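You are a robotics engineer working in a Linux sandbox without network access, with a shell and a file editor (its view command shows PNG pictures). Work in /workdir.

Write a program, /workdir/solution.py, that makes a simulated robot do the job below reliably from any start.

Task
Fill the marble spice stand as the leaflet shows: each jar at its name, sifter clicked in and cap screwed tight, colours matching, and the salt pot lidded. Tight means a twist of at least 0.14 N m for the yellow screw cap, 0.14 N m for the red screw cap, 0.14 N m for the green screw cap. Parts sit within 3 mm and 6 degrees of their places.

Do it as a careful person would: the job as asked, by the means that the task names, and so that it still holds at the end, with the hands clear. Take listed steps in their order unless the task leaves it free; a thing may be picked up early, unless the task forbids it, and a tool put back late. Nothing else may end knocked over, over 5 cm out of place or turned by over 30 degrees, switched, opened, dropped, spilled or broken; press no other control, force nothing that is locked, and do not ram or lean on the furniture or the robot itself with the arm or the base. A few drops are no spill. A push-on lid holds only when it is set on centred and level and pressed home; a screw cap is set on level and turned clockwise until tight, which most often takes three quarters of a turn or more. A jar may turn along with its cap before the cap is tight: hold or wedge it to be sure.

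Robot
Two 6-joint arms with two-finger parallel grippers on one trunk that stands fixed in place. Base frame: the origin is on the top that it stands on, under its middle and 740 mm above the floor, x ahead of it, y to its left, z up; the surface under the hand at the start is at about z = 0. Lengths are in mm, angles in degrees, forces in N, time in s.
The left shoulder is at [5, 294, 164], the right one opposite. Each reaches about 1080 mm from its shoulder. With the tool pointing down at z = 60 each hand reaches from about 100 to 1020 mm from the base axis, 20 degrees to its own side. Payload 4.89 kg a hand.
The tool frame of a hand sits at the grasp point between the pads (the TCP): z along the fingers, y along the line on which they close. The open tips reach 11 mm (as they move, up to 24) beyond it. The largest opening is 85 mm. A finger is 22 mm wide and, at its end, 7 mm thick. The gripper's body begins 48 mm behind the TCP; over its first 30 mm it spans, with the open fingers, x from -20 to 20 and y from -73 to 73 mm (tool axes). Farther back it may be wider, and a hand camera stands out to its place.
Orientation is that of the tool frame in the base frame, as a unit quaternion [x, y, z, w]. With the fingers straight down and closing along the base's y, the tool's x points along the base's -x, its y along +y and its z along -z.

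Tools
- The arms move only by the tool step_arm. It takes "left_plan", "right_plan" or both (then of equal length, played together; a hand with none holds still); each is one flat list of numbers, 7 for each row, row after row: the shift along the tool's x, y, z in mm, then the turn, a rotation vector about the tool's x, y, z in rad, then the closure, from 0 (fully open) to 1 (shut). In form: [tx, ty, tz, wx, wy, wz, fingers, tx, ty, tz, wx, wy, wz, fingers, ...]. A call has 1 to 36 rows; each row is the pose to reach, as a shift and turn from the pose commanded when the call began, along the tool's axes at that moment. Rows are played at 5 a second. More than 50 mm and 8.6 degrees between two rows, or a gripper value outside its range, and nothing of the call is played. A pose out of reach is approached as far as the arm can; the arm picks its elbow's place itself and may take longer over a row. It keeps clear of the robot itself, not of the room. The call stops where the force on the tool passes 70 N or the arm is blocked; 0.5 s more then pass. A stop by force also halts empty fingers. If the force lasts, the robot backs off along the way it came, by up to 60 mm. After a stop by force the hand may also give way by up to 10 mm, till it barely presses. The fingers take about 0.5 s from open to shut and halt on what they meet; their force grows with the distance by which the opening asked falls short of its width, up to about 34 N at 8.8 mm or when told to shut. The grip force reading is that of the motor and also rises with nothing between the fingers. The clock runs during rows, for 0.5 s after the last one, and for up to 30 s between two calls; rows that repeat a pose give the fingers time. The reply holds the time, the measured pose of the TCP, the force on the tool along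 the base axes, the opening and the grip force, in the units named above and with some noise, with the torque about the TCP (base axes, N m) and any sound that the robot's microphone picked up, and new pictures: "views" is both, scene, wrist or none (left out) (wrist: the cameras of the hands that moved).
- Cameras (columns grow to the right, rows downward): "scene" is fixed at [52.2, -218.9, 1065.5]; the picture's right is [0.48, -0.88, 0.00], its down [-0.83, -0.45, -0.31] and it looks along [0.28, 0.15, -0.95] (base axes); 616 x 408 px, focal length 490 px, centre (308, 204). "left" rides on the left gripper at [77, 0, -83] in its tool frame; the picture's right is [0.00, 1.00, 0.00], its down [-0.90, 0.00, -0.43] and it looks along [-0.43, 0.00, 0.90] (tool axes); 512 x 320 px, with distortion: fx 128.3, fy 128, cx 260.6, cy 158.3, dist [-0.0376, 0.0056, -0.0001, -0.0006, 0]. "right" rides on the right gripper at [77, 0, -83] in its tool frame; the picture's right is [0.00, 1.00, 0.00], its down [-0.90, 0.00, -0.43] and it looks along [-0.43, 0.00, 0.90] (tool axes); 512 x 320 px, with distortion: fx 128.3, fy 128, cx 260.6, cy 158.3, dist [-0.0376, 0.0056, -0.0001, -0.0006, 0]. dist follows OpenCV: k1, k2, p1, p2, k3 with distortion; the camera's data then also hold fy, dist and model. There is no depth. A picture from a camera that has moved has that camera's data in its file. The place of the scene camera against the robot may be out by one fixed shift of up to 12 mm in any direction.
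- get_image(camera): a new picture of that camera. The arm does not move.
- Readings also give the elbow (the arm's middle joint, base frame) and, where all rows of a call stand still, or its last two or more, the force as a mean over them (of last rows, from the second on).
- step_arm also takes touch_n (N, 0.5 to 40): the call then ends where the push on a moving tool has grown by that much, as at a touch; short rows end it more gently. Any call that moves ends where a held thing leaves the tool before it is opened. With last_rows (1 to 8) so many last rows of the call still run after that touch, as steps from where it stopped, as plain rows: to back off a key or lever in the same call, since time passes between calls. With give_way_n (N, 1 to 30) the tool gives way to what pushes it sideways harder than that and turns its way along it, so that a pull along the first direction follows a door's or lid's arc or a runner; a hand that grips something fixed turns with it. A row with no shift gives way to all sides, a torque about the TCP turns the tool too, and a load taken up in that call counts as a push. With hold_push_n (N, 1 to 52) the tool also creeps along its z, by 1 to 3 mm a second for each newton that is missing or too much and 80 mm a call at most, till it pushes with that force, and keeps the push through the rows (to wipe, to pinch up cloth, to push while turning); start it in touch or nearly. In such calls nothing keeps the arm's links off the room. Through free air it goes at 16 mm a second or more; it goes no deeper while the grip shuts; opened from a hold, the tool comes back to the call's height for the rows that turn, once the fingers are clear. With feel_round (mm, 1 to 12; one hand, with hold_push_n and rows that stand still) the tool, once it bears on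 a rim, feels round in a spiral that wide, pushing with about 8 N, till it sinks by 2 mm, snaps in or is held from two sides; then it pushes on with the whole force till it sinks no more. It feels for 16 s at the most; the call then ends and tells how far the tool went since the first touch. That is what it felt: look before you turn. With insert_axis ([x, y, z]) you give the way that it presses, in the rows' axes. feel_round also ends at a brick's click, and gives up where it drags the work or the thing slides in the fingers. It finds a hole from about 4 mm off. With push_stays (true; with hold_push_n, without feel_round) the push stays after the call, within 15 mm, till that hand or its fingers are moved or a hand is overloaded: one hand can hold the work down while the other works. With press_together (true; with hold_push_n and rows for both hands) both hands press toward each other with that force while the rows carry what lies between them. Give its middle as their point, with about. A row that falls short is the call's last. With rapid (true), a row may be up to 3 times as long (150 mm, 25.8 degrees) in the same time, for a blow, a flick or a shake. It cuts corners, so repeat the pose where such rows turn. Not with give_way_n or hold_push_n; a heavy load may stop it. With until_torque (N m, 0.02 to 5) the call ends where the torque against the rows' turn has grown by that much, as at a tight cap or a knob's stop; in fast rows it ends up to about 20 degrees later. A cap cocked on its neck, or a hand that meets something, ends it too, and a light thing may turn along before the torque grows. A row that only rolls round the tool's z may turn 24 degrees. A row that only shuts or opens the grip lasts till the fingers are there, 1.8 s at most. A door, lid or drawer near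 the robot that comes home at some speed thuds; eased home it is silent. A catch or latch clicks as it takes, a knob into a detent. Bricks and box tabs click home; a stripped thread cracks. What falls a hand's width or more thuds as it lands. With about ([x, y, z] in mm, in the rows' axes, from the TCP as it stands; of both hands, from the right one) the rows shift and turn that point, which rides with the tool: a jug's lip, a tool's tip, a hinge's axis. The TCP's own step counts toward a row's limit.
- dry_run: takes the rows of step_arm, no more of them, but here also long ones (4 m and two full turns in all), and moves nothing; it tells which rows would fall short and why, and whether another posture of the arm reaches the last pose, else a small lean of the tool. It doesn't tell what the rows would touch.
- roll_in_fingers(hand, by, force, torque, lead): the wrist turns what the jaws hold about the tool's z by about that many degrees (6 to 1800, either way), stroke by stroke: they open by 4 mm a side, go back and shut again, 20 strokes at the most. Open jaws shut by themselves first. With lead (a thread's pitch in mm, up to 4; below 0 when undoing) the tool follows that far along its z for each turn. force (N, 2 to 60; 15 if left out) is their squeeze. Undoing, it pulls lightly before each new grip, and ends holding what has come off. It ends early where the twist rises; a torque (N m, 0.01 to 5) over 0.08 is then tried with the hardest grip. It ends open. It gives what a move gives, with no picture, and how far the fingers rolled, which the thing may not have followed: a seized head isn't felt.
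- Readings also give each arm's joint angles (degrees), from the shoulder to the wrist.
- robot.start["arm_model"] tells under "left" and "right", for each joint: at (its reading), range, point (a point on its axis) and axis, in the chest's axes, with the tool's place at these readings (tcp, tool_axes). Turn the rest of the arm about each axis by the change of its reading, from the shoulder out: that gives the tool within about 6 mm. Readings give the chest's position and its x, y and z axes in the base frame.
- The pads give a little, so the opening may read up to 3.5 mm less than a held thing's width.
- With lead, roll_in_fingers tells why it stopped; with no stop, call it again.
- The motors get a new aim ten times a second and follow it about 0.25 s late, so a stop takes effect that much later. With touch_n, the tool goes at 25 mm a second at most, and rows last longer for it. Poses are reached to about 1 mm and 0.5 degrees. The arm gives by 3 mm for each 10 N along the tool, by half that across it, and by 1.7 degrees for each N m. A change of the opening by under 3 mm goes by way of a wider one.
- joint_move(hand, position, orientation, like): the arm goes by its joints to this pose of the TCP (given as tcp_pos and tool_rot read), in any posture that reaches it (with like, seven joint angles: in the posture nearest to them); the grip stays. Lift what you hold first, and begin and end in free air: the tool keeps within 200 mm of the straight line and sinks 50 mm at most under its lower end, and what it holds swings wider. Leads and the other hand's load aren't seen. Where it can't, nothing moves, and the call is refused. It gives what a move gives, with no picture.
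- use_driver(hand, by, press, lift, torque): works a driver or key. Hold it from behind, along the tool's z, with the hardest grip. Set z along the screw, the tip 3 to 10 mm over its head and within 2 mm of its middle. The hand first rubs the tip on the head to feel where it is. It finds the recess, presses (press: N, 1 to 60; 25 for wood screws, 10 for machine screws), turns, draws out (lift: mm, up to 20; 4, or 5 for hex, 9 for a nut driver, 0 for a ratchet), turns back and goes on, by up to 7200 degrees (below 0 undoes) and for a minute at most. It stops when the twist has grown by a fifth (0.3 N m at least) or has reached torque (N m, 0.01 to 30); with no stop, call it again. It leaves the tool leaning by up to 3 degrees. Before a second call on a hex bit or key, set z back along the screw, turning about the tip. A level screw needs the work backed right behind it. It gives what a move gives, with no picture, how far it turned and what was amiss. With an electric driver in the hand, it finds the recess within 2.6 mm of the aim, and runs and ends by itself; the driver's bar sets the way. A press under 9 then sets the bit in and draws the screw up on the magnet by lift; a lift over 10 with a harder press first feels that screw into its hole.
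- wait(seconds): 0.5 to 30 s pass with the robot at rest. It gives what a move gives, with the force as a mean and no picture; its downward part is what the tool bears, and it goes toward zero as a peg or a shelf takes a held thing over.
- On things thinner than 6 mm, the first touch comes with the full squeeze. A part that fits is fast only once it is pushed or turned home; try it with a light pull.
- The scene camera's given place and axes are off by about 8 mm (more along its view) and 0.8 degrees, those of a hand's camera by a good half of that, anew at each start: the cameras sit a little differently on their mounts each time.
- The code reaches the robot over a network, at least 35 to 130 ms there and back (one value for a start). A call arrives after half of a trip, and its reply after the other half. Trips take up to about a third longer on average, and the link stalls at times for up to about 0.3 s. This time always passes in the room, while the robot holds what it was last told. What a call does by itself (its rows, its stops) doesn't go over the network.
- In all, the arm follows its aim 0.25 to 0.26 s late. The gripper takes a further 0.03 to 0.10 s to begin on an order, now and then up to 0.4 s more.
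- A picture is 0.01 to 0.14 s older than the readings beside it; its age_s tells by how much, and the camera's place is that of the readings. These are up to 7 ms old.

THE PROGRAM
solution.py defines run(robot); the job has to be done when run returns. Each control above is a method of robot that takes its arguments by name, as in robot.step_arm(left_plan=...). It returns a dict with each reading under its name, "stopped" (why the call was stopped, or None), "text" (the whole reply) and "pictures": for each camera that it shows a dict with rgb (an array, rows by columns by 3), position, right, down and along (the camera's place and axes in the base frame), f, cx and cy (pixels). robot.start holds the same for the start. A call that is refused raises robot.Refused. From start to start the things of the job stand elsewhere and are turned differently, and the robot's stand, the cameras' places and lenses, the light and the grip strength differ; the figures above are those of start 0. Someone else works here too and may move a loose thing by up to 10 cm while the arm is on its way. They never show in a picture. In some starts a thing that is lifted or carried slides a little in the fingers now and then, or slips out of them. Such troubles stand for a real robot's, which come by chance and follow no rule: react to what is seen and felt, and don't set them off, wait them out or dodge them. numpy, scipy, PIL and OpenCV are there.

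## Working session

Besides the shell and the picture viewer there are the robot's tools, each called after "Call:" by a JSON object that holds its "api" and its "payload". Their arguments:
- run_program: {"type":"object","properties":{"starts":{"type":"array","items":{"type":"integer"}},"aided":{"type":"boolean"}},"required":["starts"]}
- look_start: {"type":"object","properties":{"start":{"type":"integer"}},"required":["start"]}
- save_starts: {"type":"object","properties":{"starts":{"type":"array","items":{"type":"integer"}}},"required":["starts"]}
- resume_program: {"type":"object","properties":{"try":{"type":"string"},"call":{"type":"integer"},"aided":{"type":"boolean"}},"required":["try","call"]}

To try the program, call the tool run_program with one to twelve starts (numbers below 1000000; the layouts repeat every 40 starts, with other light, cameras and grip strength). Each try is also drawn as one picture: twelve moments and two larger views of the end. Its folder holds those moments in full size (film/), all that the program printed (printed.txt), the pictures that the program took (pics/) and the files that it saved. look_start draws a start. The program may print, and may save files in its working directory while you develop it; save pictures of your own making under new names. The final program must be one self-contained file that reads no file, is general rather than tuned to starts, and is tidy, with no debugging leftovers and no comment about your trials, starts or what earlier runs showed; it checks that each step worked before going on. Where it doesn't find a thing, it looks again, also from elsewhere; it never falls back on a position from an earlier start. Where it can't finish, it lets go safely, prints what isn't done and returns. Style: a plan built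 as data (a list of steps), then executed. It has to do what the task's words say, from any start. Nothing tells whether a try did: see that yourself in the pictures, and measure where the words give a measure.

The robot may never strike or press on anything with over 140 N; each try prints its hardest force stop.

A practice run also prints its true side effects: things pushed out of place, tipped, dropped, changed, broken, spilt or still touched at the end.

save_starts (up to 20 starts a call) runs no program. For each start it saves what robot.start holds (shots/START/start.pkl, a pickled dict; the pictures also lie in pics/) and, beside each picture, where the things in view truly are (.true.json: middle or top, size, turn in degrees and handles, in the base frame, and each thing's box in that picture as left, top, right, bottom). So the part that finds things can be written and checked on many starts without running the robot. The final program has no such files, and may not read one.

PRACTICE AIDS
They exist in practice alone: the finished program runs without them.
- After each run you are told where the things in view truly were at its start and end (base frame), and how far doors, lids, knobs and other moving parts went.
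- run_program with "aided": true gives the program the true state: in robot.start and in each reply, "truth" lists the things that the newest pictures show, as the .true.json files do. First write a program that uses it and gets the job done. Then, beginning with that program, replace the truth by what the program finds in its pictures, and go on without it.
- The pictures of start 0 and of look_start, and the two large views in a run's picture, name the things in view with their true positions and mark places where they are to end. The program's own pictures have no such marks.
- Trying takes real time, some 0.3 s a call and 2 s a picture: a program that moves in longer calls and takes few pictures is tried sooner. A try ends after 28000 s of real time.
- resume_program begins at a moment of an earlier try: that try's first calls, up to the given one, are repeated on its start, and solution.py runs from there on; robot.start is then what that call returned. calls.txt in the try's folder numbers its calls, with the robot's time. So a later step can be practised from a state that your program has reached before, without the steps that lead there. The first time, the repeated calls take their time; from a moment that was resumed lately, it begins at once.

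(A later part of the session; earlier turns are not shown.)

```bash
cd /workdir && cat src/50_search.py src/55_edges.py
```

```text
# ----------------------------------------------------------------------- rough poses from colours

# A patch is a set of surface points with their normals and the gain for each paint seen on them.
# A sketch is a list of patches, and the corners of a body with the gains for paints just around it.
Patch = namedtuple('Patch', 'points normals gains')
Sketch = namedtuple('Sketch', 'patches corners around')
# A clue is a spot or ring of paint at one of some heights; anchor is its place on the part's axis
# and tilts holds pairs of a tilt that goes with it and the step by which to try headings.
Clue = namedtuple('Clue', 'paint heights radius anchor tilts')


def patch(faces, **gains):
    """A patch from pairs of points and their normals."""
    faces = [np.broadcast_arrays(np.reshape(points, (-1, 3)), normals) for points, normals in faces]
    return Patch(*map(np.vstack, zip(*faces)), gains)


def jar_sketch(part):
    """A white neck, white labels with a coloured band, and the spice behind the glass."""
    def faces(heights):
        return [(grid([22], (-11, 0, 11), z) @ turn(Z, angle).T, turn(Z, angle) @ X)
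                for z in heights for angle in (0, 90, 180, 270)]

    white, coloured = {'pale': 0.3, part.paint: -0.2}, {part.paint: 0.3, 'pale': -0.15}
    neck = [(ring(8) * 18 + Z * 80, ring(8)), (ring(10) * 17 + Z * 88, Z)]
    ends = [(ring(4) * 14, -Z), (ring(4, 0.5) * 26 + Z * 62, Z)]
    return Sketch([patch(neck, **white), patch(faces((40, 51)), **white),
                   patch(faces((59,)), **{part.colour: 0.3, 'pale': -0.15}),
                   patch(faces((12, 29, 67)) + ends, **coloured)],
                  part.corners()[::2], {part.paint: -0.3, 'pale': -0.15})


def part_sketch(part):
    """The paint on a part's faces; all parts but the jars are of one colour."""
    if part.kind is JAR:
        return jar_sketch(part)
    piece = part.widest
    rim = ring(12) * (piece.radius - 2.5)
    ends = rim if part.kind is POT else np.vstack([rim, ring(6) * piece.radius * 0.65])
    faces = [(ends + Z * piece.top, Z), (ends + Z * piece.bottom, -Z)]
    faces += [(ring(10) * p.radius + Z * z, ring(10))
              for p in part.kind.pieces for z in np.arange(p.bottom + 5, p.top - 3, 11)]
    return Sketch([patch(faces, **{part.paint: 1})], part.corners(), {part.paint: -1})


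def stand_sketch():
    """A white block with darker pockets and a coloured name strip beside each."""
    frame = [(grid(np.linspace(-145, 145, 9), [32], STAND_TOP), Z),
             (grid(np.linspace(-148, 148, 5), (-30, -10, 12), STAND_TOP), Z)]
    strips = [patch([(grid((x - 14, x, x + 14), [STRIP_Y], STAND_TOP), Z)], **{colour: 0.1})
              for colour, x in POCKETS.items()]
    pockets = patch([(grid(list(POCKETS.values()), (-8, 8), STAND_TOP), Z)], white=-0.2)
    corners = np.array(list(itertools.product((-160, 160), (-45, 45), (0, STAND_TOP))), float)
    return Sketch([patch(frame, white=0.8), pockets] + strips, corners, {'white': -0.5})


def leaflet_sketch():
    """The white lower margins of the leaning leaflet, against the darker counter."""
    lean, half = turn(Y, LEAFLET_LEAN), LEAFLET_WIDTH / 2
    across = np.linspace(-1, 1, 11) * (half - 12)

    def face(ys, heights):
        return [(grid([0], ys, z) @ lean.T, lean @ -X) for z in heights]

    return Sketch([patch(face(across, [9]), white=0.5),
                   patch(face((half - 8, 8 - half), (20, 50, 80)), white=0.5),
                   patch([(grid([-12], across, 0), Z)], white=-0.5),
                   patch(face((half + 14, -half - 14), (10, 30, 50)), white=-0.5)], None, {})


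def slab_sketch(half, height, paint):
    """A flat rectangle with the paint just inside its outline and none just outside."""
    outline = ring(40) / np.abs(ring(40)).max(axis=1, keepdims=True)
    return Sketch([patch([(outline * (half - side * inset) + Z * height, Z) for inset in (4, 12)],
                         **{paint: side}) for side in (1, -1)], None, {})


def likeness(views, sketch, poses):
    """How well each of the poses makes the sketch agree with the views; 1 is a full match."""
    axes, origins = poses[:, :3, :3].transpose(0, 2, 1), poses[:, None, :3, 3]
    sums = np.zeros((2, len(sketch.patches) + 1, len(poses)))

    def add(index, view, pixels, weights, gains):
        weights = weights * pick_up(view.unblocked, pixels)
        values = sum(gain * pick_up(view.layer(paint), pixels) for paint, gain in gains.items())
        sums[:, index] += (weights * values).mean(axis=1), weights.mean(axis=1)

    for view in views:
        nearness = (300 / np.linalg.norm(view.eye - origins, axis=2)) ** 2
        for index, (points, normals, gains) in enumerate(sketch.patches):
            points = points @ axes + origins
            facing = (unit(view.eye - points) * (normals @ axes)).sum(axis=2)
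            add(index, view, view.pixels(points), ramp(facing, 0.1, 0.6) * nearness, gains)
        if sketch.around:
            corners, out = view.pixels(sketch.corners @ axes + origins), ring(14)[:, :2]
            outline = np.take_along_axis(corners, (corners @ out.T).argmax(axis=1)[..., None], 1)
            outline = outline + 2.0 * out
            between = [outline + share * (np.roll(outline, 1, axis=1) - outline)
                       for share in (0, 1 / 3, 2 / 3)]
            add(-1, view, np.hstack(between), nearness, sketch.around)
    return (sums[0] / (sums[1] + 0.02)).sum(axis=0)


def evolve(views, sketch, poses, spread, pivot=np.zeros(3), rounds=7):
    """Breed the best of the poses by ever smaller random changes; gives the pose and its score."""
    random = np.random.default_rng(0)
    poses = np.array(poses)
    scores = likeness(views, sketch, poses)
    for size in np.geomspace(1, 0.2, rounds):
        best = np.argsort(-scores)[:10]
        changes = random.normal(size=(120, 6)) * spread * size
        steps = np.tile(np.eye(4), (len(changes), 1, 1))
        steps[:, :3, :3] = Rotation.from_rotvec(np.radians(changes[:, 3:])).as_matrix()
        steps[:, :3, 3] = changes[:, :3] + pivot - steps[:, :3, :3] @ pivot
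        young = np.repeat(poses[best], len(changes) // len(best), axis=0) @ steps
        poses = np.concatenate([poses[best], young])
        scores = np.r_[scores[best], likeness(views, sketch, young)]
    return poses[scores.argmax()], scores.max()


def mosaic(views, points, image_of):
    """The mean over the views of an image's values at a grid of points."""
    total, weight = np.zeros(points.shape[:2]), 0.05
    for view in views:
        pixels = view.pixels(points)
        nearness = (300 / np.linalg.norm(points - view.eye, axis=2)) ** 2
        share = pick_up(view.unblocked, pixels) * nearness
        total, weight = total + share * pick_up(image_of(view), pixels), weight + share
    return total / weight


def clues(part):
    """What gives the part away when it stands or leans, and when it lies."""
    standing, lying = ((0, 360), (20, 45)), ((90, 15), (68, 30))
    if part.kind is JAR:
        return [Clue('pale', (88, 96), 17, 88, standing), Clue(part.paint, (35,), 0, 20, lying)]
    if part.kind is POT:
        return [Clue('blue', (55, 63), 20, 55, standing), Clue('blue', (30,), 0, 27, lying)]
    height = part.kind.grips[0].height
    return [Clue(part.paint, (height + 6,), 0, height, standing)]


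def spots(views, clue, obstacles, near, count=6):
    """Places outside the obstacles where a spot or ring of the clue's paint stands out."""
    step = 4
    radii = np.hypot(*np.mgrid[-10:11, -10:11]) * step
    inner = np.exp(-((radii - clue.radius) / (4 if clue.radius else 14)) ** 2)
    outer = np.exp(-((radii - clue.radius) / (12 if clue.radius else 34)) ** 2)
    found = []
    for z in clue.heights:
        points = grid(range(-60, 680, step), range(-660, 700, step), z)
        contrast = cv2.filter2D(mosaic(views, points, lambda view: view.layer(clue.paint)), -1,
                                inner / inner.sum() - outer / outer.sum())
        peaks = (contrast == cv2.dilate(contrast, np.ones((9, 9)))) & (contrast > 0.05)
        found += zip(contrast[peaks], points[peaks])
    chosen = []
    for _, point in sorted(found, key=lambda spot: -spot[0]):
        if (len(chosen) < count and obstacles.gaps(np.r_[point, 6][None])[0] > 0
                and (near is None or np.linalg.norm((point - near)[:2]) < 150)
                and all(np.linalg.norm((point - other)[:2]) > 25 for other in chosen)):
            chosen.append(point)
    return chosen


def resting_poses(part, clue, spot):
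    """Poses in which the part might rest so that its clue shows at spot."""
    poses = []
    for tilt, step in clue.tilts:
        for yaw in range(0, 90, 15) if part.kind is JAR and tilt == 0 else range(0, 360, step):
            axes = turn(Z, yaw) @ turn(Y, tilt)
            pose = make_pose(spot - axes[:, 2] * clue.anchor, axes)
            pose = shifted(pose, Z * (BOARD_TOP / 2 - part.lowest(pose)))
            poses += [pose] + [shifted(pose, way * (4 if clue.radius else 8)) for way in ring(5)]
    return poses


def best_views(views, point, obstacles, count):
    """The nearest of the views that show the surroundings of point."""
    around = point + np.vstack([ring(6) * 25, [Z * 25]])
    views = [view for view in views if view.sees(around, obstacles).mean() > 0.7]
    return sorted(views, key=lambda view: np.linalg.norm(view.eye - point))[:count]


def search_stand(views):
    """The pose on the counter that looks most like the stand, and how much."""
    random = np.random.default_rng(0)
    sketch = stand_sketch()
    poses = np.array([make_pose((x, y, 0), turn(Z, yaw)) for x, y, yaw in
                      random.uniform((130, -280, 0), (480, 300, 180), (3000, 3))])
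    found = []
    for pose in poses[np.argsort(-likeness(views, sketch, poses))[:4]]:
        for yaw in (0, 180):
            starts = [pose @ make_pose(X * x, turn(Z, yaw)) for x in range(-90, 91, 15)]
            found.append(evolve(views, sketch, starts, (14, 10, 0, 0, 0, 6)))
    return max(found, key=lambda match: match[1])


def search_level(views, sketch, xs, ys, yaws=(0,)):
    """The best pose for a thing that stands about square to the robot."""
    poses = [make_pose(point, turn(Z, yaw))
             for point in grid(xs, ys, 0).reshape(-1, 3) for yaw in yaws]
    return evolve(views, sketch, poses, (8, 8, 0, 0, 0, 4), rounds=9)


def search_wall(views, axis, along, beside):
    """Where a pale wall begins on the way along an axis (0 or 1) over a strip of the counter."""
    points = grid(beside, along, 0) if axis else grid(along, beside, 0)
    white = np.median(mosaic(views, points, lambda view: view.hsv[2]), axis=1 - axis)
    return along[gaussian_filter1d(np.log(white + 0.1), 2, order=1).argmax()]


# ------------------------------------------------------------------------- exact poses from edges

# An edge is a set of points with the direction that leads out of the shape; the cue weighs red,
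# green and blue so that their sum drops on the way out.  A shape is a function that gives a
# thing's edges for an eye at a given place in the thing's frame.
Edges = namedtuple('Edges', 'points outward along cues')
Sighting = namedtuple('Sighting', 'view points pixels normals share')

CUES = {'yellow': (0.5, 0.5, -1), 'red': (1, -0.5, -0.5), 'green': (-0.5, 1, -0.5),
        'blue': (-0.7, -0.3, 1), 'brown': (1, 0, -1), 'white': (0.1, 0.2, 0.7),
        'light': (0.35, 0.35, 0.2), 'deep': (0.14, 0.14, 0.08)}
FAINTEST_EDGE = 3.0


def edges_of(points, outward, along, cue):
    return Edges(*np.broadcast_arrays(points, outward, along, np.array(CUES[cue], float)))


def joined(edges):
    return Edges(*map(np.vstack, zip(*edges)))


def rectangle_edges(middle, a, b, counts, cue):
    """The sides of the rectangle middle +- a +- b, without their ends."""
    return joined([edges_of(middle + side * out + np.linspace(-1, 1, count + 2)[1:-1, None] * along,
                            side * unit(out), unit(along), cue)
                   for along, out, count in ((a, b, counts[0]), (b, a, counts[1]))
                   for side in (1, -1)])


def stand_edges(eye):
    top = Z * STAND_TOP
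    return joined([rectangle_edges(top, X * STAND_HALF[0], Y * STAND_HALF[1], (36, 12), 'white')]
                  + [rectangle_edges(top + (x, STRIP_Y, 0), X * STRIP_HALF[0], Y * STRIP_HALF[1],
                                     (7, 2), colour) for colour, x in POCKETS.items()])


def stand_ends(eye):
    """Those edges of the stand that tell its place lengthwise."""
    edges = stand_edges(eye)
    return Edges(*(field[np.abs(edges.outward[:, 0]) > 0.5] for field in edges))


def drum_edges(eye, piece, cue):
    """The outline of a cylinder as seen from eye, and the rim of its top where that is lit."""
    out = ring(36)
    along, near = np.cross(Z, out), out @ eye > piece.radius
    edges = []
    for z, up in ((piece.top, 1), (piece.bottom, -1)):
        rim = out * piece.radius + Z * z
        if (eye[2] - z) * up < 0:
            edges.append(edges_of(rim[near], Z * up, along[near], cue))
        else:
            edges.append(edges_of(rim[~near], out[~near], along[~near], cue))
            if up > 0:
                edges.append(edges_of(rim[near], out[near], along[near], 'light'))
    spread = np.degrees(np.arccos(min(piece.radius / np.hypot(*eye[:2]), 1)))
    heights = np.arange(piece.bottom + 3, piece.top - 2, 4.0)[:, None]
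    for angle in (spread, -spread) if spread > 25 else ():
        side = turn(Z, heading(eye) + angle) @ X
        edges.append(edges_of(side * piece.radius + Z * heights, side, Z, cue))
    return joined(edges)


def jar_edges(eye):
    """The white neck and the white fields of the labels."""
    body, neck = JAR.pieces
    edges = [drum_edges(eye, neck, 'white')]
    if eye[2] > neck.top + 20:
        out = ring(24)
        edges.append(edges_of(out * NECK_BORE + Z * neck.top, -out, np.cross(Z, out), 'white'))
    for out in ring(4):
        middle = out * body.radius + Z * LABEL_HEIGHT
        if unit(eye - middle) @ out > 0.2:
            edges.append(rectangle_edges(middle, np.cross(Z, out) * LABEL_HALF[0],
                                         Z * LABEL_HALF[1], (12, 4), 'white'))
    edges = joined(edges)
    core = Solids([box((-20, -20, 0), (20, 20, body.top - 5)), rod(Z * 70, Z * 85, NECK_BORE - 1)])
    return Edges(*(field[~core.hide(eye, edges.points)] for field in edges))


def pot_edges(eye):
    """The rim of the pot; its glossy wall counts only where it is seen from the side."""
    wall, out = POT.pieces[0], ring(30)
    if unit(eye - Z * wall.top)[2] < 0.6:
        return drum_edges(eye, wall, 'blue')
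    along, far = np.cross(Z, out), out @ eye < wall.radius
    rim, bore = out * wall.radius + Z * wall.top, out * POT_BORE + Z * wall.top
    return joined([edges_of(rim, out, along, 'white'),
                   edges_of(rim[far], out[far], along[far], 'blue'),
                   edges_of(bore[far], -out[far], along[far], 'white'),
                   edges_of(bore[~far], -out[~far], along[~far], 'blue')])


def part_edges(part, eye):
    """The edges of a part that stand out when it is seen from eye, in its own frame."""
    if part.kind in (JAR, POT):
        return jar_edges(eye) if part.kind is JAR else pot_edges(eye)
    edges = []
    for piece in part.kind.pieces:
        outline = drum_edges(eye, piece, part.colour)
        others = [rod(Z * p.bottom, Z * p.top, p.radius) for p in part.kind.pieces if p != piece]
        if others:
            beside = outline.points + 1.5 * outline.outward
            lost = Solids(others).hide(eye, eye + 2 * (beside - eye))
            if piece == part.widest:
                lost &= outline.points[:, 2] != piece.top
                lost |= Solids(others).hide(eye, outline.points)
            outline = Edges(*(field[~lost] for field in outline))
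        edges.append(outline)
    return joined(edges)


def underside_edges(part, eye):
    """The rim of a cap's hollow, or of the plug of a sifter or lid."""
    out = ring(30)
    if part.kind is CAP:
        return edges_of(out * CAP_BORE, -out, np.cross(Z, out), 'deep')
    return edges_of(out * part.kind.pieces[0].radius, out, np.cross(Z, out), 'light')


def sight(view, shape, pose, reach, obstacles):
    """Look for the edges of shape up to reach pixels beside where pose puts them."""
    edges = shape(apply(inverse(pose), view.eye))
    seen = view.sees(apply(pose, edges.points), obstacles)
    points, outward, along, cues = (field[seen] for field in edges)
    if len(points) < 8:
        return None
    pixels, beside, ahead = view.pixels(apply(pose, [points, points + outward, points + along]))
    normals = unit(ahead - pixels) @ [[0, 1], [-1, 0]]
    normals *= np.sign(((beside - pixels) * normals).sum(axis=1, keepdims=True))
    offsets = np.arange(-reach - 2, reach + 2.01, 0.25)
    probes = (pixels[:, None] + offsets[:, None] * normals[:, None]).astype(np.float32)
    colours = cv2.remap(view.rgb, probes, None, cv2.INTER_CUBIC, borderMode=cv2.BORDER_REPLICATE)
    drop = -4 * gaussian_filter1d((colours * cues[:, None]).sum(axis=2), 2, axis=1, order=1)
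    inner = drop[:, 8:-8]
    peaks = (inner >= drop[:, 7:-9]) & (inner > drop[:, 9:-7]) & (inner > FAINTEST_EDGE)
    best = (peaks * inner * (1 - 0.6 * (offsets[8:-8] / reach) ** 2)).argmax(axis=1) + 8
    found = peaks.any(axis=1)
    before, at, after = (drop[found, best[found] + i] for i in (-1, 0, 1))
    offset = offsets[best[found]] + 0.125 * (before - after) / (before - 2 * at + after)
    return Sighting(view, points[found], pixels[found] + offset[:, None] * normals[found],
                    normals[found], 1 / len(points))


def sight_all(views, shape, pose, reach, obstacles):
    sightings = (sight(view, shape, pose, reach, obstacles) for view in views)
    return [sighting for sighting in sightings if sighting]


def misfit(sighting, pose, mount=None):
    pixels = sighting.view.pixels(apply(pose, sighting.points), mount)
    return ((pixels - sighting.pixels) * sighting.normals).sum(axis=1)


def support(views, shape, pose, obstacles):
    """For each view, the share of the visible edges that lie right where pose puts them."""
    return [(np.abs(misfit(sighting, pose)) < 0.8).sum() * sighting.share
            for sighting in sight_all(views, shape, pose, 2.5, obstacles)]


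def agreement(views, shape, pose, obstacles=None):
    return np.mean(support(views, shape, pose, obstacles) or [0])


def robust_step(residuals, prior, scale):
    """The parameters that make residuals small, heeding outliers little and prior lightly."""
    values = np.zeros(len(prior))
    start = residuals(values)
    slope = np.array([(residuals(step) - start) / 0.01 for step in 0.01 * np.eye(len(prior))]).T
    for _ in range(8):
        weighted = slope.T / (1 + ((start + slope @ values) / scale) ** 2)
        values = -np.linalg.solve(weighted @ slope + np.diag(prior), weighted @ start)
    return values


def fit_edges(views, shape, pose, free, obstacles=None, reaches=(4, 3, 2, 2, 1.5, 1.5)):
    """Move pose till the edges match; free lists the ways it may move, along its own axes."""
    ways = np.eye(6)[list(free)]
    for reach in reaches:
        sightings = sight_all(views, shape, pose, reach, obstacles)
        if sum(len(s.points) for s in sightings) < 8:
            break
        pivot = make_pose(Z * np.vstack([s.points for s in sightings])[:, 2].mean())

        def moved(values):
            return pose @ pivot @ small_pose(values @ ways) @ inverse(pivot)

        pose = moved(robust_step(lambda v: np.concatenate([misfit(s, moved(v)) for s in sightings]),
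                                 ways @ [1, 1, 1, 3, 3, 3] * reach ** 3 / 200, reach / 4))
    return pose


def calibrate(hand, views, stand, obstacles):
    """Find how the hand's camera sits on its mount, from views of the stand; gives the stand."""
    ways = np.eye(6)[[0, 1, 5]]
    for reach in (9, 7, 5, 4, 3, 2, 1.5, 1.5):
        sightings = sight_all(views, stand_edges, stand, reach, obstacles)
        step = robust_step(lambda v: np.concatenate(
            [misfit(s, stand @ small_pose(v[6:] @ ways), hand.mount + v[:6]) for s in sightings]),
            np.r_[np.full(3, 0.05), np.full(3, 2.0), np.full(3, 0.01)], reach / 5)
        hand.mount += step[:6]
        stand = stand @ small_pose(step[6:] @ ways)
    return stand
```

```bash
cd /workdir && cat src/60_find.py
```

```text
# --------------------------------------------------------------------------------- finding things

Match = namedtuple('Match', 'score part pose flat')
# A vantage puts the camera at a bearing and radius from the thing to be seen, with the hand at a
# height and yaw.  Bearing and yaw count from the direction in which the arm reaches out.
Vantage = namedtuple('Vantage', 'bearing radius height yaw')

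CLOSE_BY = [Vantage(90, 100, CRUISE, 0), Vantage(-90, 100, CRUISE, 0), Vantage(180, 80, CRUISE, 0)]
ALL_ROUND = [Vantage(120, 90, CRUISE, -60), Vantage(180, 120, 200, 0), Vantage(240, 90, CRUISE, 60)]
FROM_AFAR = [Vantage(120, 140, 220, -45), Vantage(180, 100, 240, 0), Vantage(240, 140, 220, 45)]
# Place, yaw and pitch of the left tool for a survey of the counter; the right one mirrors them.
# Toward the sides an arm's shoulder sweeps low over the counter, so the middle is seen first.
MIDDLE = [((420, 150, 260), 0, 22), ((390, 170, 250), 0, 0), ((330, 130, 230), -10, -35),
          ((300, 200, 250), -60, -30)]
SIDES = [((420, 290, 260), 0, 22), ((390, 400, 250), 0, 0), ((300, 300, 260), -60, -20)]
OUTSKIRTS = [((470, 480, 230), 20, 10), ((400, 560, 230), 60, 0), ((440, 60, 230), -20, 20),
             ((200, 150, 230), -80, 0), ((120, 170, 250), -110, 0)]
GOOD_MATCH, GOOD_SUPPORT, FAINT_LIKENESS, CLEAR_LIKENESS = 0.36, 0.55, 0.33, 0.5


def best_of(matches):
    return max(matches, key=lambda match: match.score, default=None)


def measure(views, room, part, guess):
    """The part's exact pose near guess: flat on counter or board if that fits, else as it is."""
    obstacles, shape = room.obstacles([part]), partial(part_edges, part)
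    top = Z * part.kind.pieces[-1 if part.kind is not LID else 1].top

    def fit(pose, flat, reaches):
        pose = fit_edges(views, shape, pose, (0, 1, 5) if flat else range(6), obstacles, reaches)
        return Match(agreement(views, shape, pose, obstacles), part, pose, flat)

    best = fit(guess, False, (4, 3, 2, 2, 1.5, 1.5))
    place, axes = apply(best.pose, top) * [1, 1, 0], level(best.pose)[:3, :3]
    over_counter = obstacles.gaps(np.r_[place + Z * BOARD_TOP, 0][None])[0] > 0
    if over_counter and tilt_of(best.pose) < 60 and best.pose[2, 3] < BOARD_TOP + 30:
        flat = best_of(fit(make_pose(place + Z * z, axes), True, (4, 3, 2, 1.5))
                       for z in (0, BOARD_TOP))
        best = best_of([best, fit(flat.pose, False, (2, 2, 1.5, 1.5))])
        on_edge = -1 < room.beside_boards(place[None])[0] < part.kind.pieces[0].radius - 3
        if flat.score > best.score - (0.0 if on_edge else 0.12) or tilt_of(best.pose) < 4:
            best = flat
    rivals = [p for p in room.parts.values() if p.kind is part.kind]
    alike = {p: likeness(views, part_sketch(p), best.pose[None])[0] for p in rivals}
    return best._replace(score=best.score * alike[part] * (alike[part] == max(alike.values())))


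def overturned(views, room, match):
    """A match for the part lying upside down at the same place, scored by its underside."""
    part, obstacles = match.part, room.obstacles([match.part])
    x, y, _ = apply(match.pose, Z * part.height / 2)
    poses = (fit_edges(views, partial(part_edges, part), make_pose(place, turn(X, 180)), (0, 1),
                       obstacles) for place in ((x, y, z + part.height) for z in (0, BOARD_TOP)))
    return best_of(Match(agreement(views, partial(underside_edges, part), pose, obstacles),
                         part, pose, False) for pose in poses)


def candidates(views, room, part, near=None):
    """Matches for the part wherever one of its clues shows."""
    obstacles, sketch, matches = room.obstacles([part]), part_sketch(part), []
    for clue in clues(part):
        for spot in spots(views, clue, obstacles, near):
            shown = best_views(views, spot, obstacles, 5)
            if len(shown) >= 2:
                pose, score = evolve(shown, sketch, resting_poses(part, clue, spot),
                                     (4, 4, 4, 8, 8, 8), Z * clue.anchor)
                if score > 0.3:
                    matches.append(measure(shown, room, part, pose))
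    return matches


def adopt(match):
    match.part.pose, match.part.flat = match.pose, match.flat


def place_parts(views, room, parts):
    """Give each of the parts its best match whose place is not taken by a better one."""
    for part in parts:
        part.pose = None
    matches = [match for part in parts for match in candidates(views, room, part)]
    for match in sorted(matches, key=lambda match: -match.score):
        middle = apply(match.pose, Z * match.part.height / 2)
        if (match.part.pose is None and match.score > GOOD_MATCH / 2
                and room.obstacles().gaps(np.r_[middle, 8][None])[0] > 0):
            adopt(match)


def hands_by_nearness(rig, point):
    return sorted(rig.hands, key=lambda hand: hand.distance_to(point))


def viewpoints(hands, point, vantage, without):
    """Hands and poses that have point in sight, those nearest to the vantage first."""
    def cost(option):
        rank, swerve, farther, yaw, pitch = option
        return 3 * rank + abs(swerve) / 35 + farther / 50 + abs(yaw) / 60 + abs(pitch) / 25

    room = hands[0].room
    obstacles = room.obstacles([hand.load for hand in hands])
    in_between = room.obstacles([*without, *(hand.load for hand in hands)])
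    around = point + ring(6) * 25
    options = itertools.product(range(len(hands)), (0, 35, -35, 70, -70), (0, 50, 110),
                                (0, 40, -40, 80, -80, 120, -120, 180), (0, 20, -20, 45))
    for rank, swerve, farther, yaw, pitch in sorted(options, key=cost):
        hand = hands[rank]
        ahead = hand.bearing_of(point)
        eye = point + turn(Z, ahead + vantage.bearing + swerve) @ X * (vantage.radius + farther)
        axes = pointing_down(ahead + vantage.yaw + yaw, pitch)
        pose = hand.raised(make_pose((eye - axes @ CAMERA) * [1, 1, 0], axes), vantage.height)
        posture = hand.posture_at(pose)
        if (hand.clear([posture], obstacles, 8)
                and Outlook(hand, pose, posture).sees(around, in_between).mean() > 0.8):
            yield hand, pose


def look_at(hands, point, vantage, without=()):
    """A view of point from as near to the vantage as one of the hands can get, or None."""
    for hand, pose in itertools.islice(viewpoints(hands, point, vantage, without), 8):
        if hand.reach(pose):
            return View(hand)
    return None


def look_over(hands, point, vantages, without=()):
    views = (look_at(hands, point, vantage, without) for vantage in vantages)
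    return [view for view in views if view]


def survey(rig, stations):
    """A view with each hand from each of the stations that it can get to."""
    views = []
    for hand in rig.hands:
        side = -MIRROR[hand.side][1]
        for place, yaw, pitch in stations:
            pose = make_pose(np.array(place) * [1, side, 1], pointing_down(yaw * side, pitch))
            if hand.reach(pose):
                views.append(View(hand))
    return views


def place_furniture(views, room):
    """Find what must be left alone: leaflet, dish, walls and the two boards."""
    room.leaflet, _ = search_level(views, leaflet_sketch(), range(420, 600, 12),
                                   range(-220, 260, 15))
    room.dish, _ = search_level(views, slab_sketch(DISH_HALF, 15, 'blue'), range(500, 700, 12),
                                range(300, 760, 12))
    room.back_wall = search_wall(views, 0, range(620, 800, 4), range(-580, -330, 15))
    room.left_wall = search_wall(views, 1, range(540, 900, 5), range(150, 550, 20))
    for side, half in BOARD_HALVES.items():
        ys = -MIRROR[side][1] * np.arange(120, 520, 20)
        room.boards[side], _ = search_level(views, slab_sketch(half, BOARD_TOP, 'light'),
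                                            range(200, 460, 20), ys, range(-24, 25, 12))


def get_bearings(rig):
    """Survey the counter, calibrate both cameras on the stand and find the parts."""
    room = rig.room
    for hand in rig.hands:
        hand.slide(shifted(hand.pose, Z * max(340 - hand.pose[2, 3], 0)))
        hand.slide(shifted(hand.pose, X * min(400 - hand.pose[0, 3], 0)))
    for _ in range(4):
        views = survey(rig, MIDDLE)
        place_furniture(views, room)
        room.stand, _ = search_stand(views)
        obstacles = room.obstacles(['stand'])
        for hand in rig.hands:
            views += look_over([hand], apply(room.stand, Z * STAND_TOP), ALL_ROUND, ['stand'])
            own = [view for view in views if view.side == hand.side]
            room.stand = calibrate(hand, own, room.stand, obstacles)
        agreed = support(views, stand_edges, room.stand, obstacles) or [0]
        if np.percentile(agreed, 15) > GOOD_SUPPORT:
            place_parts(views, room, [part for part in room.parts.values() if part.kind is JAR])
            views += survey(rig, SIDES)
            place_furniture(views, room)
            place_parts(views, room, room.parts.values())
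            return
        for hand in rig.hands:
            hand.mount[:] = 0
    raise Trouble('the stand is not to be found')


def review(views, room, parts):
    """Follow those of the parts that the views show to have been moved."""
    for part in parts:
        shown = best_views(views, part.middle, room.obstacles([part]), 3)
        if len(shown) >= 2 and likeness(shown, part_sketch(part), part.pose[None]) < FAINT_LIKENESS:
            match = best_of(candidates(views, room, part, part.middle))
            if match and match.score > GOOD_MATCH:
                adopt(match)


def inspect(rig, part):
    """Look the part over from close by; tells whether it is now known well enough to be gripped."""
    before = part.middle
    views = look_over(hands_by_nearness(rig, before), before, CLOSE_BY, [part])
    if len(views) < 2:
        return False
    review(views, rig.room, [p for p in rig.room.loose_parts() if p is not part])
    match = best_of([measure(views, rig.room, part, part.pose),
                     *candidates(views, rig.room, part, before)])
    if part.tried and part.kind.name in UPSIDE_DOWN_GRIPS and match.score > 0:
        other = overturned(views, rig.room, match)
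        match = other if other.score > GOOD_SUPPORT else match
    if match.score < GOOD_MATCH:
        return False
    adopt(match)
    agreed = support(views, partial(part_edges, part), part.pose, rig.room.obstacles([part]))
    return np.linalg.norm(part.middle - before) < 30 and min(agreed) > 0.4


def search_around(rig, part):
    if part.pose is not None:
        views = look_over(hands_by_nearness(rig, part.middle), part.middle, FROM_AFAR,
                          ['stand', *rig.room.parts.values()])
        match = best_of(candidates(views, rig.room, part))
        if match and match.score > GOOD_MATCH / 2:
            adopt(match)


def search_everywhere(rig, part):
    views = survey(rig, MIDDLE + SIDES + OUTSKIRTS)
    place_furniture(views, rig.room)
    if not track_stand(views, rig.room, rig.room.stand):
        locate_stand(views, rig.room)
    place_parts(views, rig.room, [p for p in rig.room.parts.values() if not p.fitted])


def find(rig, part):
    """Make sure of the part's pose, searching ever wider if it is not where it was."""
    for search in (None, search_around, search_everywhere):
        if search:
            search(rig, part)
        if part.pose is not None and any(inspect(rig, part) for _ in range(2)):
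            return
    raise Trouble(f'the {part.name} is not to be found')


def track_stand(views, room, guess):
    """Refine the stand's pose; tells whether the views show it about where it is guessed."""
    before = room.stand
    room.place_stand(guess)
    obstacles = room.obstacles(['stand'])
    pose = fit_edges(views, stand_edges, guess, (0, 1, 5), obstacles, (4, 3, 2, 1.5, 1.5))
    seen = all(agreement(views, shape, pose, obstacles) > GOOD_SUPPORT
               for shape in (stand_edges, stand_ends))
    room.place_stand(pose if seen else before)
    return seen


def locate_stand(views, room):
    """Search the views for the stand; tells whether they show it."""
    pose, alike = search_stand(views)
    pose = fit_edges(views, stand_edges, pose, (0, 1, 5), None, (8, 6, 4))
    return alike > CLEAR_LIKENESS and track_stand(views, room, pose)


def find_stand(hand):
    room = hand.room
    for _ in range(3):
        views = look_over([hand], apply(room.stand, Z * STAND_TOP), FROM_AFAR,
                          ['stand', *room.parts.values()])
        if locate_stand(views, room):
            return
    raise Trouble('the stand is not to be found')


def track_part(view, room, part, pose, without=()):
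    """The pose shifted over the counter till it fits the view, and the support for it there."""
    obstacles, shape = room.obstacles([part, *without]), partial(part_edges, part)
    upright = tilt_of(pose) < 1
    pose = fit_edges([view], shape, pose, (0, 1, 5) if upright else (0, 1, 2), obstacles,
                     (4, 3, 2, 1.5))
    return pose, agreement([view], shape, pose, obstacles)
```

```bash
cd /workdir && cat src/70_grasp.py src/80_skills.py src/90_plan.py
```

```text
# --------------------------------------------------------------------- picking up and setting down

# A grasp is a hand, a grip, the opening to come with, the tool's pose and the part's pose in it.
Grasp = namedtuple('Grasp', 'hand grip opening pose hold')

OWN_GROUND = 265.0      # this near to its base an arm is in the way of the other one
EASY_REACH = 760.0
NEAREST_TIPS = {64: 82.0, 58: 89.0, 50: 96.0}   # how near to a base the tips get at each lean
LEANS = [0] + [side * lean for lean in (15, 30, 40, 50, 60, 70) for side in (1, -1)]
CROSSWISE = [side * lean for lean in (75, 90, 105, 120, 135) for side in (1, -1)]
FROM_BELOW = [side * lean for lean in (130, 140) for side in (1, -1)]


def holding(grip, lean):
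    """The pose in the tool of a part gripped with the fingers leaning so far from its axis.

    In a shallow grip, leaning fingers bear near their lower corner.  None if too little bears.
    """
    angle, aside = np.radians(abs(lean)), grip.aside * np.sign(lean)
    drop = grip.depth + 2.6 - (11 - abs(aside)) * np.sin(angle)
    depth = min(grip.depth, drop / max(abs(np.cos(angle)), 0.01))
    axes = pointing_down(0, lean)
    place = Z * grip.height - axes @ (aside, 0, tip_reach(grip.width) - depth)
    return inverse(make_pose(place, axes)) if depth > 1.8 else None


def holdings(part, grips, leans):
    """Each grip, lean and hold in which the part bears on the pads and clears the knuckles."""
    for grip, lean in itertools.product(grips, leans):
        hold = holding(grip, lean)
        if hold is not None and Solids(part.solids(hold)).gaps(knuckle_balls(grip.width)).min() > 2:
            yield grip, lean, hold


def standoff(part, hold):
    """How far the fingers must go back to be well clear of a part held thus."""
    return tip_reach(0) - apply(hold, part.corners())[:, 2].min() + 12


def spun(pose, yaw):
    return pose @ make_pose(axes=turn(Z, yaw))


def yaw_of(pose):
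    return heading(np.cross(pose[:3, 1], Z))


def awkwardness(hand, pose, obstacles):
    """A cost for bending the wrist and for coming near to things; infinite if out of reach."""
    posture = hand.posture_at(pose)
    if not hand.clear([posture], obstacles, 2):
        return np.inf
    yaw = wrapped(yaw_of(pose) - hand.bearing_of(pose[:3, 3]))
    return (abs(yaw) / 90 + ((180 - tilt_of(pose)) / 45) ** 2
            + max(16 - posture.room_gap(obstacles), 0) / 5 + max(12 - posture.self_gap(), 0) / 5)


def above_ground(room, pose, narrow, wide):
    """Whether the corners of the finger tips stay off counter and boards between two openings."""
    corners = apply(pose, [(x, side * (width / 2 + out), tip_reach(width))
                           for width in np.linspace(narrow, wide, 4)
                           for x in (-11, 11) for side in (-1, 1) for out in (0, 7.5)])
    return np.all(corners[:, 2] > room.ground(corners, 3) + 0.8)


def way_in(hand, pose, back):
    return [hand.raised(backed(pose, back)), backed(pose, back), pose]


def grasps(hands, part, grips, leans):
    """The possible grasps with these hands, grips and leans, the best first."""
    room, options = hands[0].room, []
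    obstacles = room.obstacles([part, *room.under(part)])
    for (rank, hand), (grip, lean, hold), slack in itertools.product(
            enumerate(hands), holdings(part, grips, leans), (24, 12)):
        opening = grip.width + slack
        for yaw in range(0, 360, grip.step):
            pose = spun(part.pose, yaw) @ inverse(hold)
            if abs(pose[2, 1]) < 0.4 and above_ground(room, pose, grip.width, opening):
                repeats = sum(np.exp(-rows_needed(pose, old) / 4) for old in part.tried)
                cost = (awkwardness(hand.supposing(opening), pose, obstacles) + 2 * rank
                        + 2 * grips.index(grip) + (lean / 45) ** 2 + 6 * abs(pose[2, 1])
                        + (24 - slack) / 6 + 3 * repeats)
                options += [(cost, Grasp(hand, grip, opening, pose, hold))] * int(cost < np.inf)
    for _, grasp in sorted(options, key=lambda option: option[0]):
        hand = grasp.hand.supposing(grasp.opening)
        laden = hand.supposing(grasp.grip.width, part, grasp.hold)
        way = way_in(hand, grasp.pose, standoff(part, grasp.hold))
        if (hand.can_pass(way, obstacles) and hand.has_room(way)
                and laden.can_pass([way[1], laden.raised(way[1])], obstacles, -2)):
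            yield grasp


def seat_pose(hand, part, grip, hold):
    """The best pose for the tool to bring the part, held thus, to its seat; None if none works."""
    room = hand.room
    obstacles = room.obstacles([part, *room.stack(part)])
    laden, bare = hand.supposing(grip.width, part, hold), hand.supposing(grip.width + 12)
    poses = [spun(room.seat(part), yaw) @ inverse(hold) for yaw in range(0, 360, grip.step)]
    costs = np.array([awkwardness(bare, pose, obstacles) for pose in poses])
    if part.kind is CAP:
        costs = np.max([np.roll(costs, steps) for steps in range(-6, 7)], axis=0) + costs / 10
    for cost, pose in sorted(zip(costs, poses), key=lambda option: option[0]):
        if cost < np.inf and bare.can_pass([laden.raised(pose), pose], obstacles):
            return pose
    return None


def free_spots(hand, part):
    """Level places with room around them and in easy reach, the nearest to the part first."""
    room = hand.room
    points = grid(range(220, 541, 20), range(-480, 481, 20), 0).reshape(-1, 3)
    points[:, 2] = room.ground(points)
    gaps = room.obstacles([part]).gaps(np.c_[points + 12 * Z, np.zeros(len(points))])
    distances = np.linalg.norm((points - part.middle)[:, :2], axis=1)
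    own, other = hand.distance_to(points), hand.other.distance_to(points)
    handy = (np.minimum(own, other) > OWN_GROUND + 10) & (own < EASY_REACH)
    off_edges = np.abs(room.beside_boards(points) - 6) > 40
    good = (gaps > 55) & off_edges & handy & (distances > 40)
    chosen = []
    for point in points[good][np.argsort((distances - 4 * np.minimum(gaps, 100))[good])]:
        if all(np.linalg.norm(point - other) > 50 for other in chosen):
            chosen.append(point)
    return chosen[:12]


def rest_pose(hand, part, grip, hold, tilt=0):
    """A pose for the tool that puts the part, held thus, on a free spot; None if none works.

    With a tilt of 90 the part is laid down, so that it is easy to raise from there.
    """
    room = hand.room
    obstacles, back = room.obstacles([part]), standoff(part, hold)
    laden, bare = hand.supposing(grip.width, part, hold), hand.supposing(grip.width + 16)
    for spot in free_spots(hand, part):
        options = []
        for yaw, spin in itertools.product(range(0, 360, 30), (0, 180) if tilt else [0]):
            axes = turn(Z, yaw) @ turn(Y, tilt) @ turn(Z, spin)
            rest = make_pose(spot - axes[:, 2] * part.height / 2, axes)
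            rest = shifted(rest, Z * (spot[2] - part.lowest(rest)))
            cost = awkwardness(bare, rest @ inverse(hold), obstacles)
            if tilt:
                raising = spun(rest, spin) @ inverse(holding(grip, 45))
                cost += min(awkwardness(h.supposing(grip.width + 24), raising, obstacles)
                            for h in hand.rig.hands)
            options.append((cost, rest @ inverse(hold)))
        for cost, pose in sorted(options, key=lambda option: option[0]):
            way = way_in(bare, pose, back)
            if (cost < np.inf and above_ground(room, pose, grip.width, bare.width)
                    and bare.can_pass(way, obstacles, 6) and bare.has_room(way)
                    and laden.can_pass([laden.raised(pose), pose], obstacles, 6)):
                return pose
    return None


def take(part, grasp):
    """Close the fingers on the part, checking on the way that it is still there."""
    hand, room, back = grasp.hand, grasp.hand.room, standoff(part, grasp.hold)
    part.tried.append(grasp.pose)
    hand.set_fingers(grasp.opening)
    top, before, pose = way_in(hand, grasp.pose, back)
    hand.travel(top, [before, pose])
    hand.lower(before)
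    expected = grasp.pose @ grasp.hold
    view = View(hand)
    seen, agreed = track_part(view, room, part, expected)
    aside = np.cross((seen - expected)[:3, 3], unit(part.middle - view.eye))
    if agreed < 0.4 or np.linalg.norm(aside) > 4.5:
        raise Trouble(f'the {part.name} is not where it was')
    part.pose = seen if part.flat else expected
    pose = part.pose @ inverse(grasp.hold)
    hand.settle(backed(pose, back))
    hand.lower(pose)
    hand.settle(pose)
    hand.set_fingers(0)
    if abs(hand.width - grasp.grip.width) > 3:
        raise Trouble(f'the fingers have not closed on the {part.name} as they should')
    hand.load, hand.grip, hand.hold = part, grasp.grip, inverse(hand.pose) @ part.pose
    hand.hold[1, 3] -= apply(hand.hold, Z * grasp.grip.height)[1]


def check_hold(hand, view):
    """Follow the load if it has slid down in the fingers."""
    part, grip, view = hand.load, hand.grip, view.of_load()
    down = unit(-view.tool[2, :3] * [1, 0, 1])
    holds = np.array([shifted(hand.hold, down * slide)
                      for slide in np.arange(part.height - grip.height + grip.depth)])
    alike = likeness([view], part_sketch(part), view.tool @ holds)
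    if alike.max() > alike[0] + 0.2:
        agreed = [agreement([view], partial(part_edges, part), pose) for pose in view.tool @ holds]
        hand.hold = holds[np.argmax(alike + agreed)]


def release(hand, slack=12):
    hand.load.pose, hand.load = hand.pose @ hand.hold, None
    hand.set_fingers(hand.grip.width + slack)


def set_down_here(hand):
    """Lower the load till it rests on something, and let go of it."""
    back = standoff(hand.load, hand.hold)
    hand.feel(shifted(hand.pose, Z * (-10 - hand.underside(hand.pose))), 3, shift=2)
    release(hand, 16)
    hand.withdraw(back)


def set_down(hand):
    """Put the load on a free, level spot, upright if it can be done, and let go of it."""
    part = hand.load
    check_hold(hand, View(hand))
    poses = (rest_pose(hand, part, hand.grip, hand.hold, tilt) for tilt in (0, 90))
    pose = next((pose for pose in poses if pose is not None), None)
    if pose is None:
        raise Trouble(f'there is no place to set the {part.name} down')
    hand.travel(hand.raised(pose), way_in(hand, pose, standoff(part, hand.hold)))
    if hand.feel(shifted(pose, Z * 14)):
        spot = apply(pose @ hand.hold, Z * part.height / 2) * [1, 1, 0]
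        hand.room.touched.append(rod(spot, spot + Z * 30, 30))
        raise Trouble('something stands on the spot that seemed free')
    set_down_here(hand)


def handlings(part):
    """Grips, leans and destination for each way to handle the part, the most direct first."""
    main = part.kind.grips[:1]
    if part.flat:
        yield main, [0], seat_pose
    if tilt_of(part.pose) < 45:
        yield part.kind.grips, LEANS, rest_pose
    elif tilt_of(part.pose) > 150 and part.kind.name in UPSIDE_DOWN_GRIPS:
        yield [UPSIDE_DOWN_GRIPS[part.kind.name]], FROM_BELOW, partial(rest_pose, tilt=90)
    else:
        yield main, LEANS, rest_pose
        yield part.kind.grips, CROSSWISE, partial(rest_pose, tilt=90)


def choose_grasp(rig, part):
    """A grasp, or None, and whether it serves for the seat.

    A hand keeps away from the other one's base if it can.
    """
    both = hands_by_nearness(rig, part.middle)
    for hands in [both] if both[0].distance_to(part.middle) > OWN_GROUND else [both[:1], both[1:]]:
        for grips, leans, destination in handlings(part):
            useless = set()
            for grasp in grasps(hands, part, grips, leans):
                key = grasp.hand, grasp.hold.tobytes()
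                if key not in useless:
                    if destination(grasp.hand, part, grasp.grip, grasp.hold) is not None:
                        return grasp, destination is seat_pose
                    useless.add(key)
    return None, False


def draw_out(rig, part):
    """Pinch a part that is too near to an arm's base, and draw it outward.

    The robot lets its fingers come that near only if they stay just above the counter.
    """
    hand = hands_by_nearness(rig, part.middle)[0]
    obstacles, ahead = rig.room.obstacles([part]), hand.bearing_of(part.middle)
    for lean, yaw in itertools.product(NEAREST_TIPS, sorted(range(-50, 51, 10), key=abs)):
        axes, outward = pointing_down(ahead + yaw, -lean), turn(Z, ahead + yaw) @ X
        short = max(NEAREST_TIPS[lean] - hand.distance_to(part.middle), -4)
        width = np.ptp(apply(part.pose, part.corners()) @ axes[:, 1])
        bare = hand.supposing(min(width + 12, OPEN))
        tip = part.middle * [1, 1, 0] + short * outward + 1.2 * Z
        pose = make_pose(tip - axes @ (-11, 0, tip_reach(min(width, OPEN))), axes)
        entry, drawn = shifted(pose, 36 * outward), shifted(part.pose, 36 * outward)
        way = way_in(bare, entry, 8)
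        if (width < OPEN - 6 and bare.can_pass(way, obstacles, -4)
                and above_ground(rig.room, entry, width, bare.width)
                and obstacles.gaps(place_balls(drawn, part.balls())).min() > 4
                and hand.reach(way[0], [*way, pose])):
            hand.set_fingers(bare.width)
            hand.lower(way[1])
            hand.settle(entry)
            hand.feel(pose, shift=4)
            hand.set_fingers(0)
            hand.slide(entry, 4)
            hand.set_fingers(bare.width)
            hand.withdraw(8)
            part.pose = drawn
            return
    raise Trouble(f'the {part.name} is out of reach')


# ------------------------------------------------------------------------------- fitting the parts

TIGHT = 0.25            # N m
THREAD_PITCH = 3.0


def look_at_seat(hand, part, yaw):
    """Look straight down on the part's seat, following the stand if it has been moved."""
    room = hand.room
    for _ in range(3):
        seat = apply(room.seat(part), Z * part.height * part.fitted)
        point = np.r_[seat[:2], max(seat[2] + 10, STAND_TOP)]
        yaw_here = wrapped(yaw - hand.bearing_of(point))
        view = look_at([hand], point, Vantage(yaw_here + 180, 20, CRUISE + 10, yaw_here),
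                       ['stand', part, *room.stack(part)])
        if view and track_stand([view], room, room.stand):
            return view
        find_stand(hand)
    raise Trouble('the stand does not show as it should')


def note_play(view, room, vessel):
    """Measure how a jar or pot sits in its pocket; tells whether it shows there."""
    pose, agreed = track_part(view, room, vessel, room.seat(vessel))
    play = room.play[vessel.pocket] @ inverse(room.seat(vessel)) @ pose
    if agreed < 0.35 or np.linalg.norm(play[:3, 3]) > 3:
        return False
    room.play[vessel.pocket] = make_pose(play[:3, 3])
    room.place_stand(room.stand)
    return True


def lower_onto_seat(hand):
    """Lower the load till it rests on its seat, feeling round for the way in if it catches."""
    room, part, kind = hand.room, hand.load, hand.load.kind
    check_hold(hand, View(hand))
    for _ in range(3):
        pose = seat_pose(hand, part, hand.grip, hand.hold)
        if pose is None:
            break
        view = look_at_seat(hand, part, yaw_of(pose))
        check_hold(hand, view)
        if len(room.stack(part)) == 1:
            note_play(view, room, room.stack(part)[0])
        pose = seat_pose(hand, part, hand.grip, hand.hold)
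        if pose is None:
            break
        hand.travel(hand.raised(pose, max(CRUISE, kind.seat + kind.lead_in + 15)))
        hover = shifted(pose, Z * (kind.lead_in + 5))
        if not hand.feel(hover):
            hand.settle(hover)
            touched = hand.feel(shifted(pose, Z * -7), 7, shift=3)
            if touched and hand.pose[2, 3] - pose[2, 3] > kind.resting:
                hand.play([hand.pose], hold_push_n=10, feel_round=3)
            if touched and -4 < hand.pose[2, 3] - pose[2, 3] <= kind.resting:
                return
        hand.withdraw()
    raise Trouble(f'the {part.name} does not go onto its seat')


def is_seated(room, part):
    offset = inverse(room.seat(part)) @ part.pose
    x, y, z = offset[:3, 3]
    return np.hypot(x, y) < 3 and abs(z) < part.kind.resting and tilt_of(offset) < 5


def seated_grasp(rig, part):
    """A grasp for a part that rests on its seat already, or None."""
    grip, proud = part.kind.grips[0], part.pose[2, 3] - part.kind.seat
    for hand in hands_by_nearness(rig, part.middle):
        pose = seat_pose(hand, part, grip, holding(grip, 0))
        if pose is not None:
            pose = shifted(pose, Z * max(proud, 0))
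            return Grasp(hand, grip, grip.width + 12, pose, holding(grip, 0))
    return None


def set_on(rig, part):
    """Bring the part onto its seat; gives the hand, which still holds it there.

    A part that leans, lies or is hard to get at is first stood on a free spot.  A sifter or cap
    that is on its jar already is not lifted, since the jar might come along.
    """
    for _ in range(6):
        find(rig, part)
        grasp = part.kind in (SIFTER, CAP) and is_seated(rig.room, part) and seated_grasp(rig, part)
        if grasp:
            take(part, grasp)
            return grasp.hand
        grasp, direct = choose_grasp(rig, part)
        if grasp is None:
            draw_out(rig, part)
            continue
        take(part, grasp)
        grasp.hand.withdraw(standoff(part, grasp.hold))
        if direct:
            lower_onto_seat(grasp.hand)
            return grasp.hand
        set_down(grasp.hand)
    raise Trouble(f'the {part.name} will not stand level')


def press(hand, part, force):
    """Press on the part with shut fingers; gives how far it then stands proud of its seat."""
    top = apply(hand.room.seat(part), Z * (part.height + tip_reach(0)))
    pose = make_pose(top, pointing_down(yaw_of(hand.pose)))
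    hand.slide(shifted(pose, Z * 14))
    hand.set_fingers(0)
    hand.settle(shifted(pose, Z * 14))
    hand.feel(shifted(pose, Z * (-6 - force / 2)), force, shift=2)
    proud = hand.pose[2, 3] - pose[2, 3]
    hand.withdraw()
    return proud


def roll(hand, degrees):
    """Turn the cap between the fingers; tells whether it became tight."""
    reply = hand.rig.call('roll_in_fingers', hand=hand.side, by=degrees, force=25,
                          torque=TIGHT if degrees > 0 else 4 * TIGHT,
                          lead=THREAD_PITCH * np.sign(degrees))
    return 'torque asked for' in str(reply['stopped'])


def stand_in_pocket(rig, part):
    """Stand a jar or the pot in its pocket, and see that it is there."""
    hand = set_on(rig, part)
    release(hand)
    hand.withdraw()
    part.fitted = True
    view = look_at_seat(hand, part, yaw_of(hand.pose))
    if not (note_play(view, rig.room, part) or inspect(rig, part) and is_seated(rig.room, part)):
        raise Trouble(f'the {part.name} does not show in its pocket')


def click_in(rig, part):
    """Press a sifter into its jar's neck; it must go all the way in and not pop out again."""
    hand = set_on(rig, part)
    release(hand)
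    proud = press(hand, part, 15)
    if rig.last_sound().endswith('pop') or abs(proud) > 1.2:
        raise Trouble(f'the {part.name} has not clicked in')


def screw_tight(rig, part):
    """Screw a cap on till the twist is reached, and feel that it has gone all the way down."""
    hand = set_on(rig, part)
    grip_pose = hand.pose
    tight = roll(hand, 900) or roll(hand, 360)
    part.pose, hand.load, hand.opening = rig.room.seat(part), None, hand.width
    proud = press(hand, part, 6)
    if tight and proud > 1.5:
        unscrew(hand, part, grip_pose)
        raise Trouble(f'the {part.name} has jammed on its neck')
    if not tight or proud < -2.5:
        raise Trouble(f'the {part.name} is not tight')


def unscrew(hand, part, pose):
    """Undo a cap; the hand ends holding it if it has come off."""
    hand.set_fingers(hand.grip.width + 16)
    hand.lower(pose)
    roll(hand, -720)
    if abs(hand.width - hand.grip.width) < 3:
        hand.load, hand.opening = part, 0.0
    else:
        hand.opening = hand.width


def press_home(rig, part):
    """Press the lid onto the pot, and see that it sits down and centred."""
    hand = set_on(rig, part)
    release(hand)
    if abs(press(hand, part, 30)) > 1.5:
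        raise Trouble(f'the {part.name} is not home')
    room = rig.room
    view = look_at_seat(hand, part, yaw_of(hand.pose))
    part.pose, agreed = track_part(view, room, part, room.seat(part), room.stack(part))
    offset = apply(inverse(room.stand), part.middle) - X * POCKETS[part.pocket]
    if agreed > GOOD_SUPPORT and np.hypot(*offset[:2]) > 2.3:
        raise Trouble(f'the {part.name} is not centred')


def free_hand(hand, put_away, back):
    """Bring the hand, empty, to cruising height."""
    if hand.load:
        hand.withdraw()
        put_away(hand)
    if hand.opening == 0 and hand.width > 2:
        hand.set_fingers(hand.width + 14)
    if hand.underside(hand.pose) < CRUISE - 5:
        hand.withdraw(back)


def clear_hands(rig):
    """Let go of what is held, on a free spot if it can be done, and take both hands home."""
    for put_away, back in ((set_down, 15), (set_down, 0), (set_down_here, 0)):
        try:
            for hand in rig.hands:
                free_hand(hand, put_away, back)
            rig.go_home()
            return
        except Trouble as trouble:
            print(trouble)


# ------------------------------------------------------------------------------------- the plan

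# A step is a panel of the leaflet; the parts of one panel may be fitted in any order.
Step = namedtuple('Step', 'skill parts')

ROUNDS, ATTEMPTS = 2, 3
PLAN = [
    Step(stand_in_pocket, ['turmeric jar', 'paprika jar', 'parsley jar']),
    Step(click_in, ['yellow sifter', 'red sifter', 'green sifter']),
    Step(screw_tight, ['yellow cap', 'red cap', 'green cap']),
    Step(stand_in_pocket, ['salt pot']),
    Step(press_home, ['salt pot lid']),
]


def attempt(rig, skill, part):
    """Try once to fit the part; if that goes wrong, say why and free the hands."""
    try:
        skill(rig, part)
        part.fitted, part.pose = True, rig.room.seat(part)
    except Trouble as trouble:
        part.fitted = False
        print(f'{part.name}: {trouble}')
        clear_hands(rig)


def carry_out(rig, step):
    """Fit the step's parts, beginning with those that are most in the way of an arm."""
    def elbow_room(part):
        return 0 if part.pose is None else min(hand.distance_to(part.middle) for hand in rig.hands)

    parts = sorted((rig.room.parts[name] for name in step.parts), key=elbow_room)
    for _ in range(ROUNDS):
        for part, _ in itertools.product(parts, range(ATTEMPTS)):
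            if not part.fitted:
                attempt(rig, step.skill, part)
        if all(part.fitted for part in parts):
            return
        place_furniture(survey(rig, MIDDLE + SIDES), rig.room)
    raise Trouble('the later steps cannot be taken')


def run(robot):
    """Do the job, and tell what is left undone."""
    rig = Rig(robot)
    try:
        get_bearings(rig)
        for step in PLAN:
            carry_out(rig, step)
    except Trouble as trouble:
        print(trouble)
    clear_hands(rig)
    undone = [part.name for part in rig.room.parts.values() if not part.fitted]
    print(f'Not done: {", ".join(undone)}' if undone else 'The spice stand is filled.')
```

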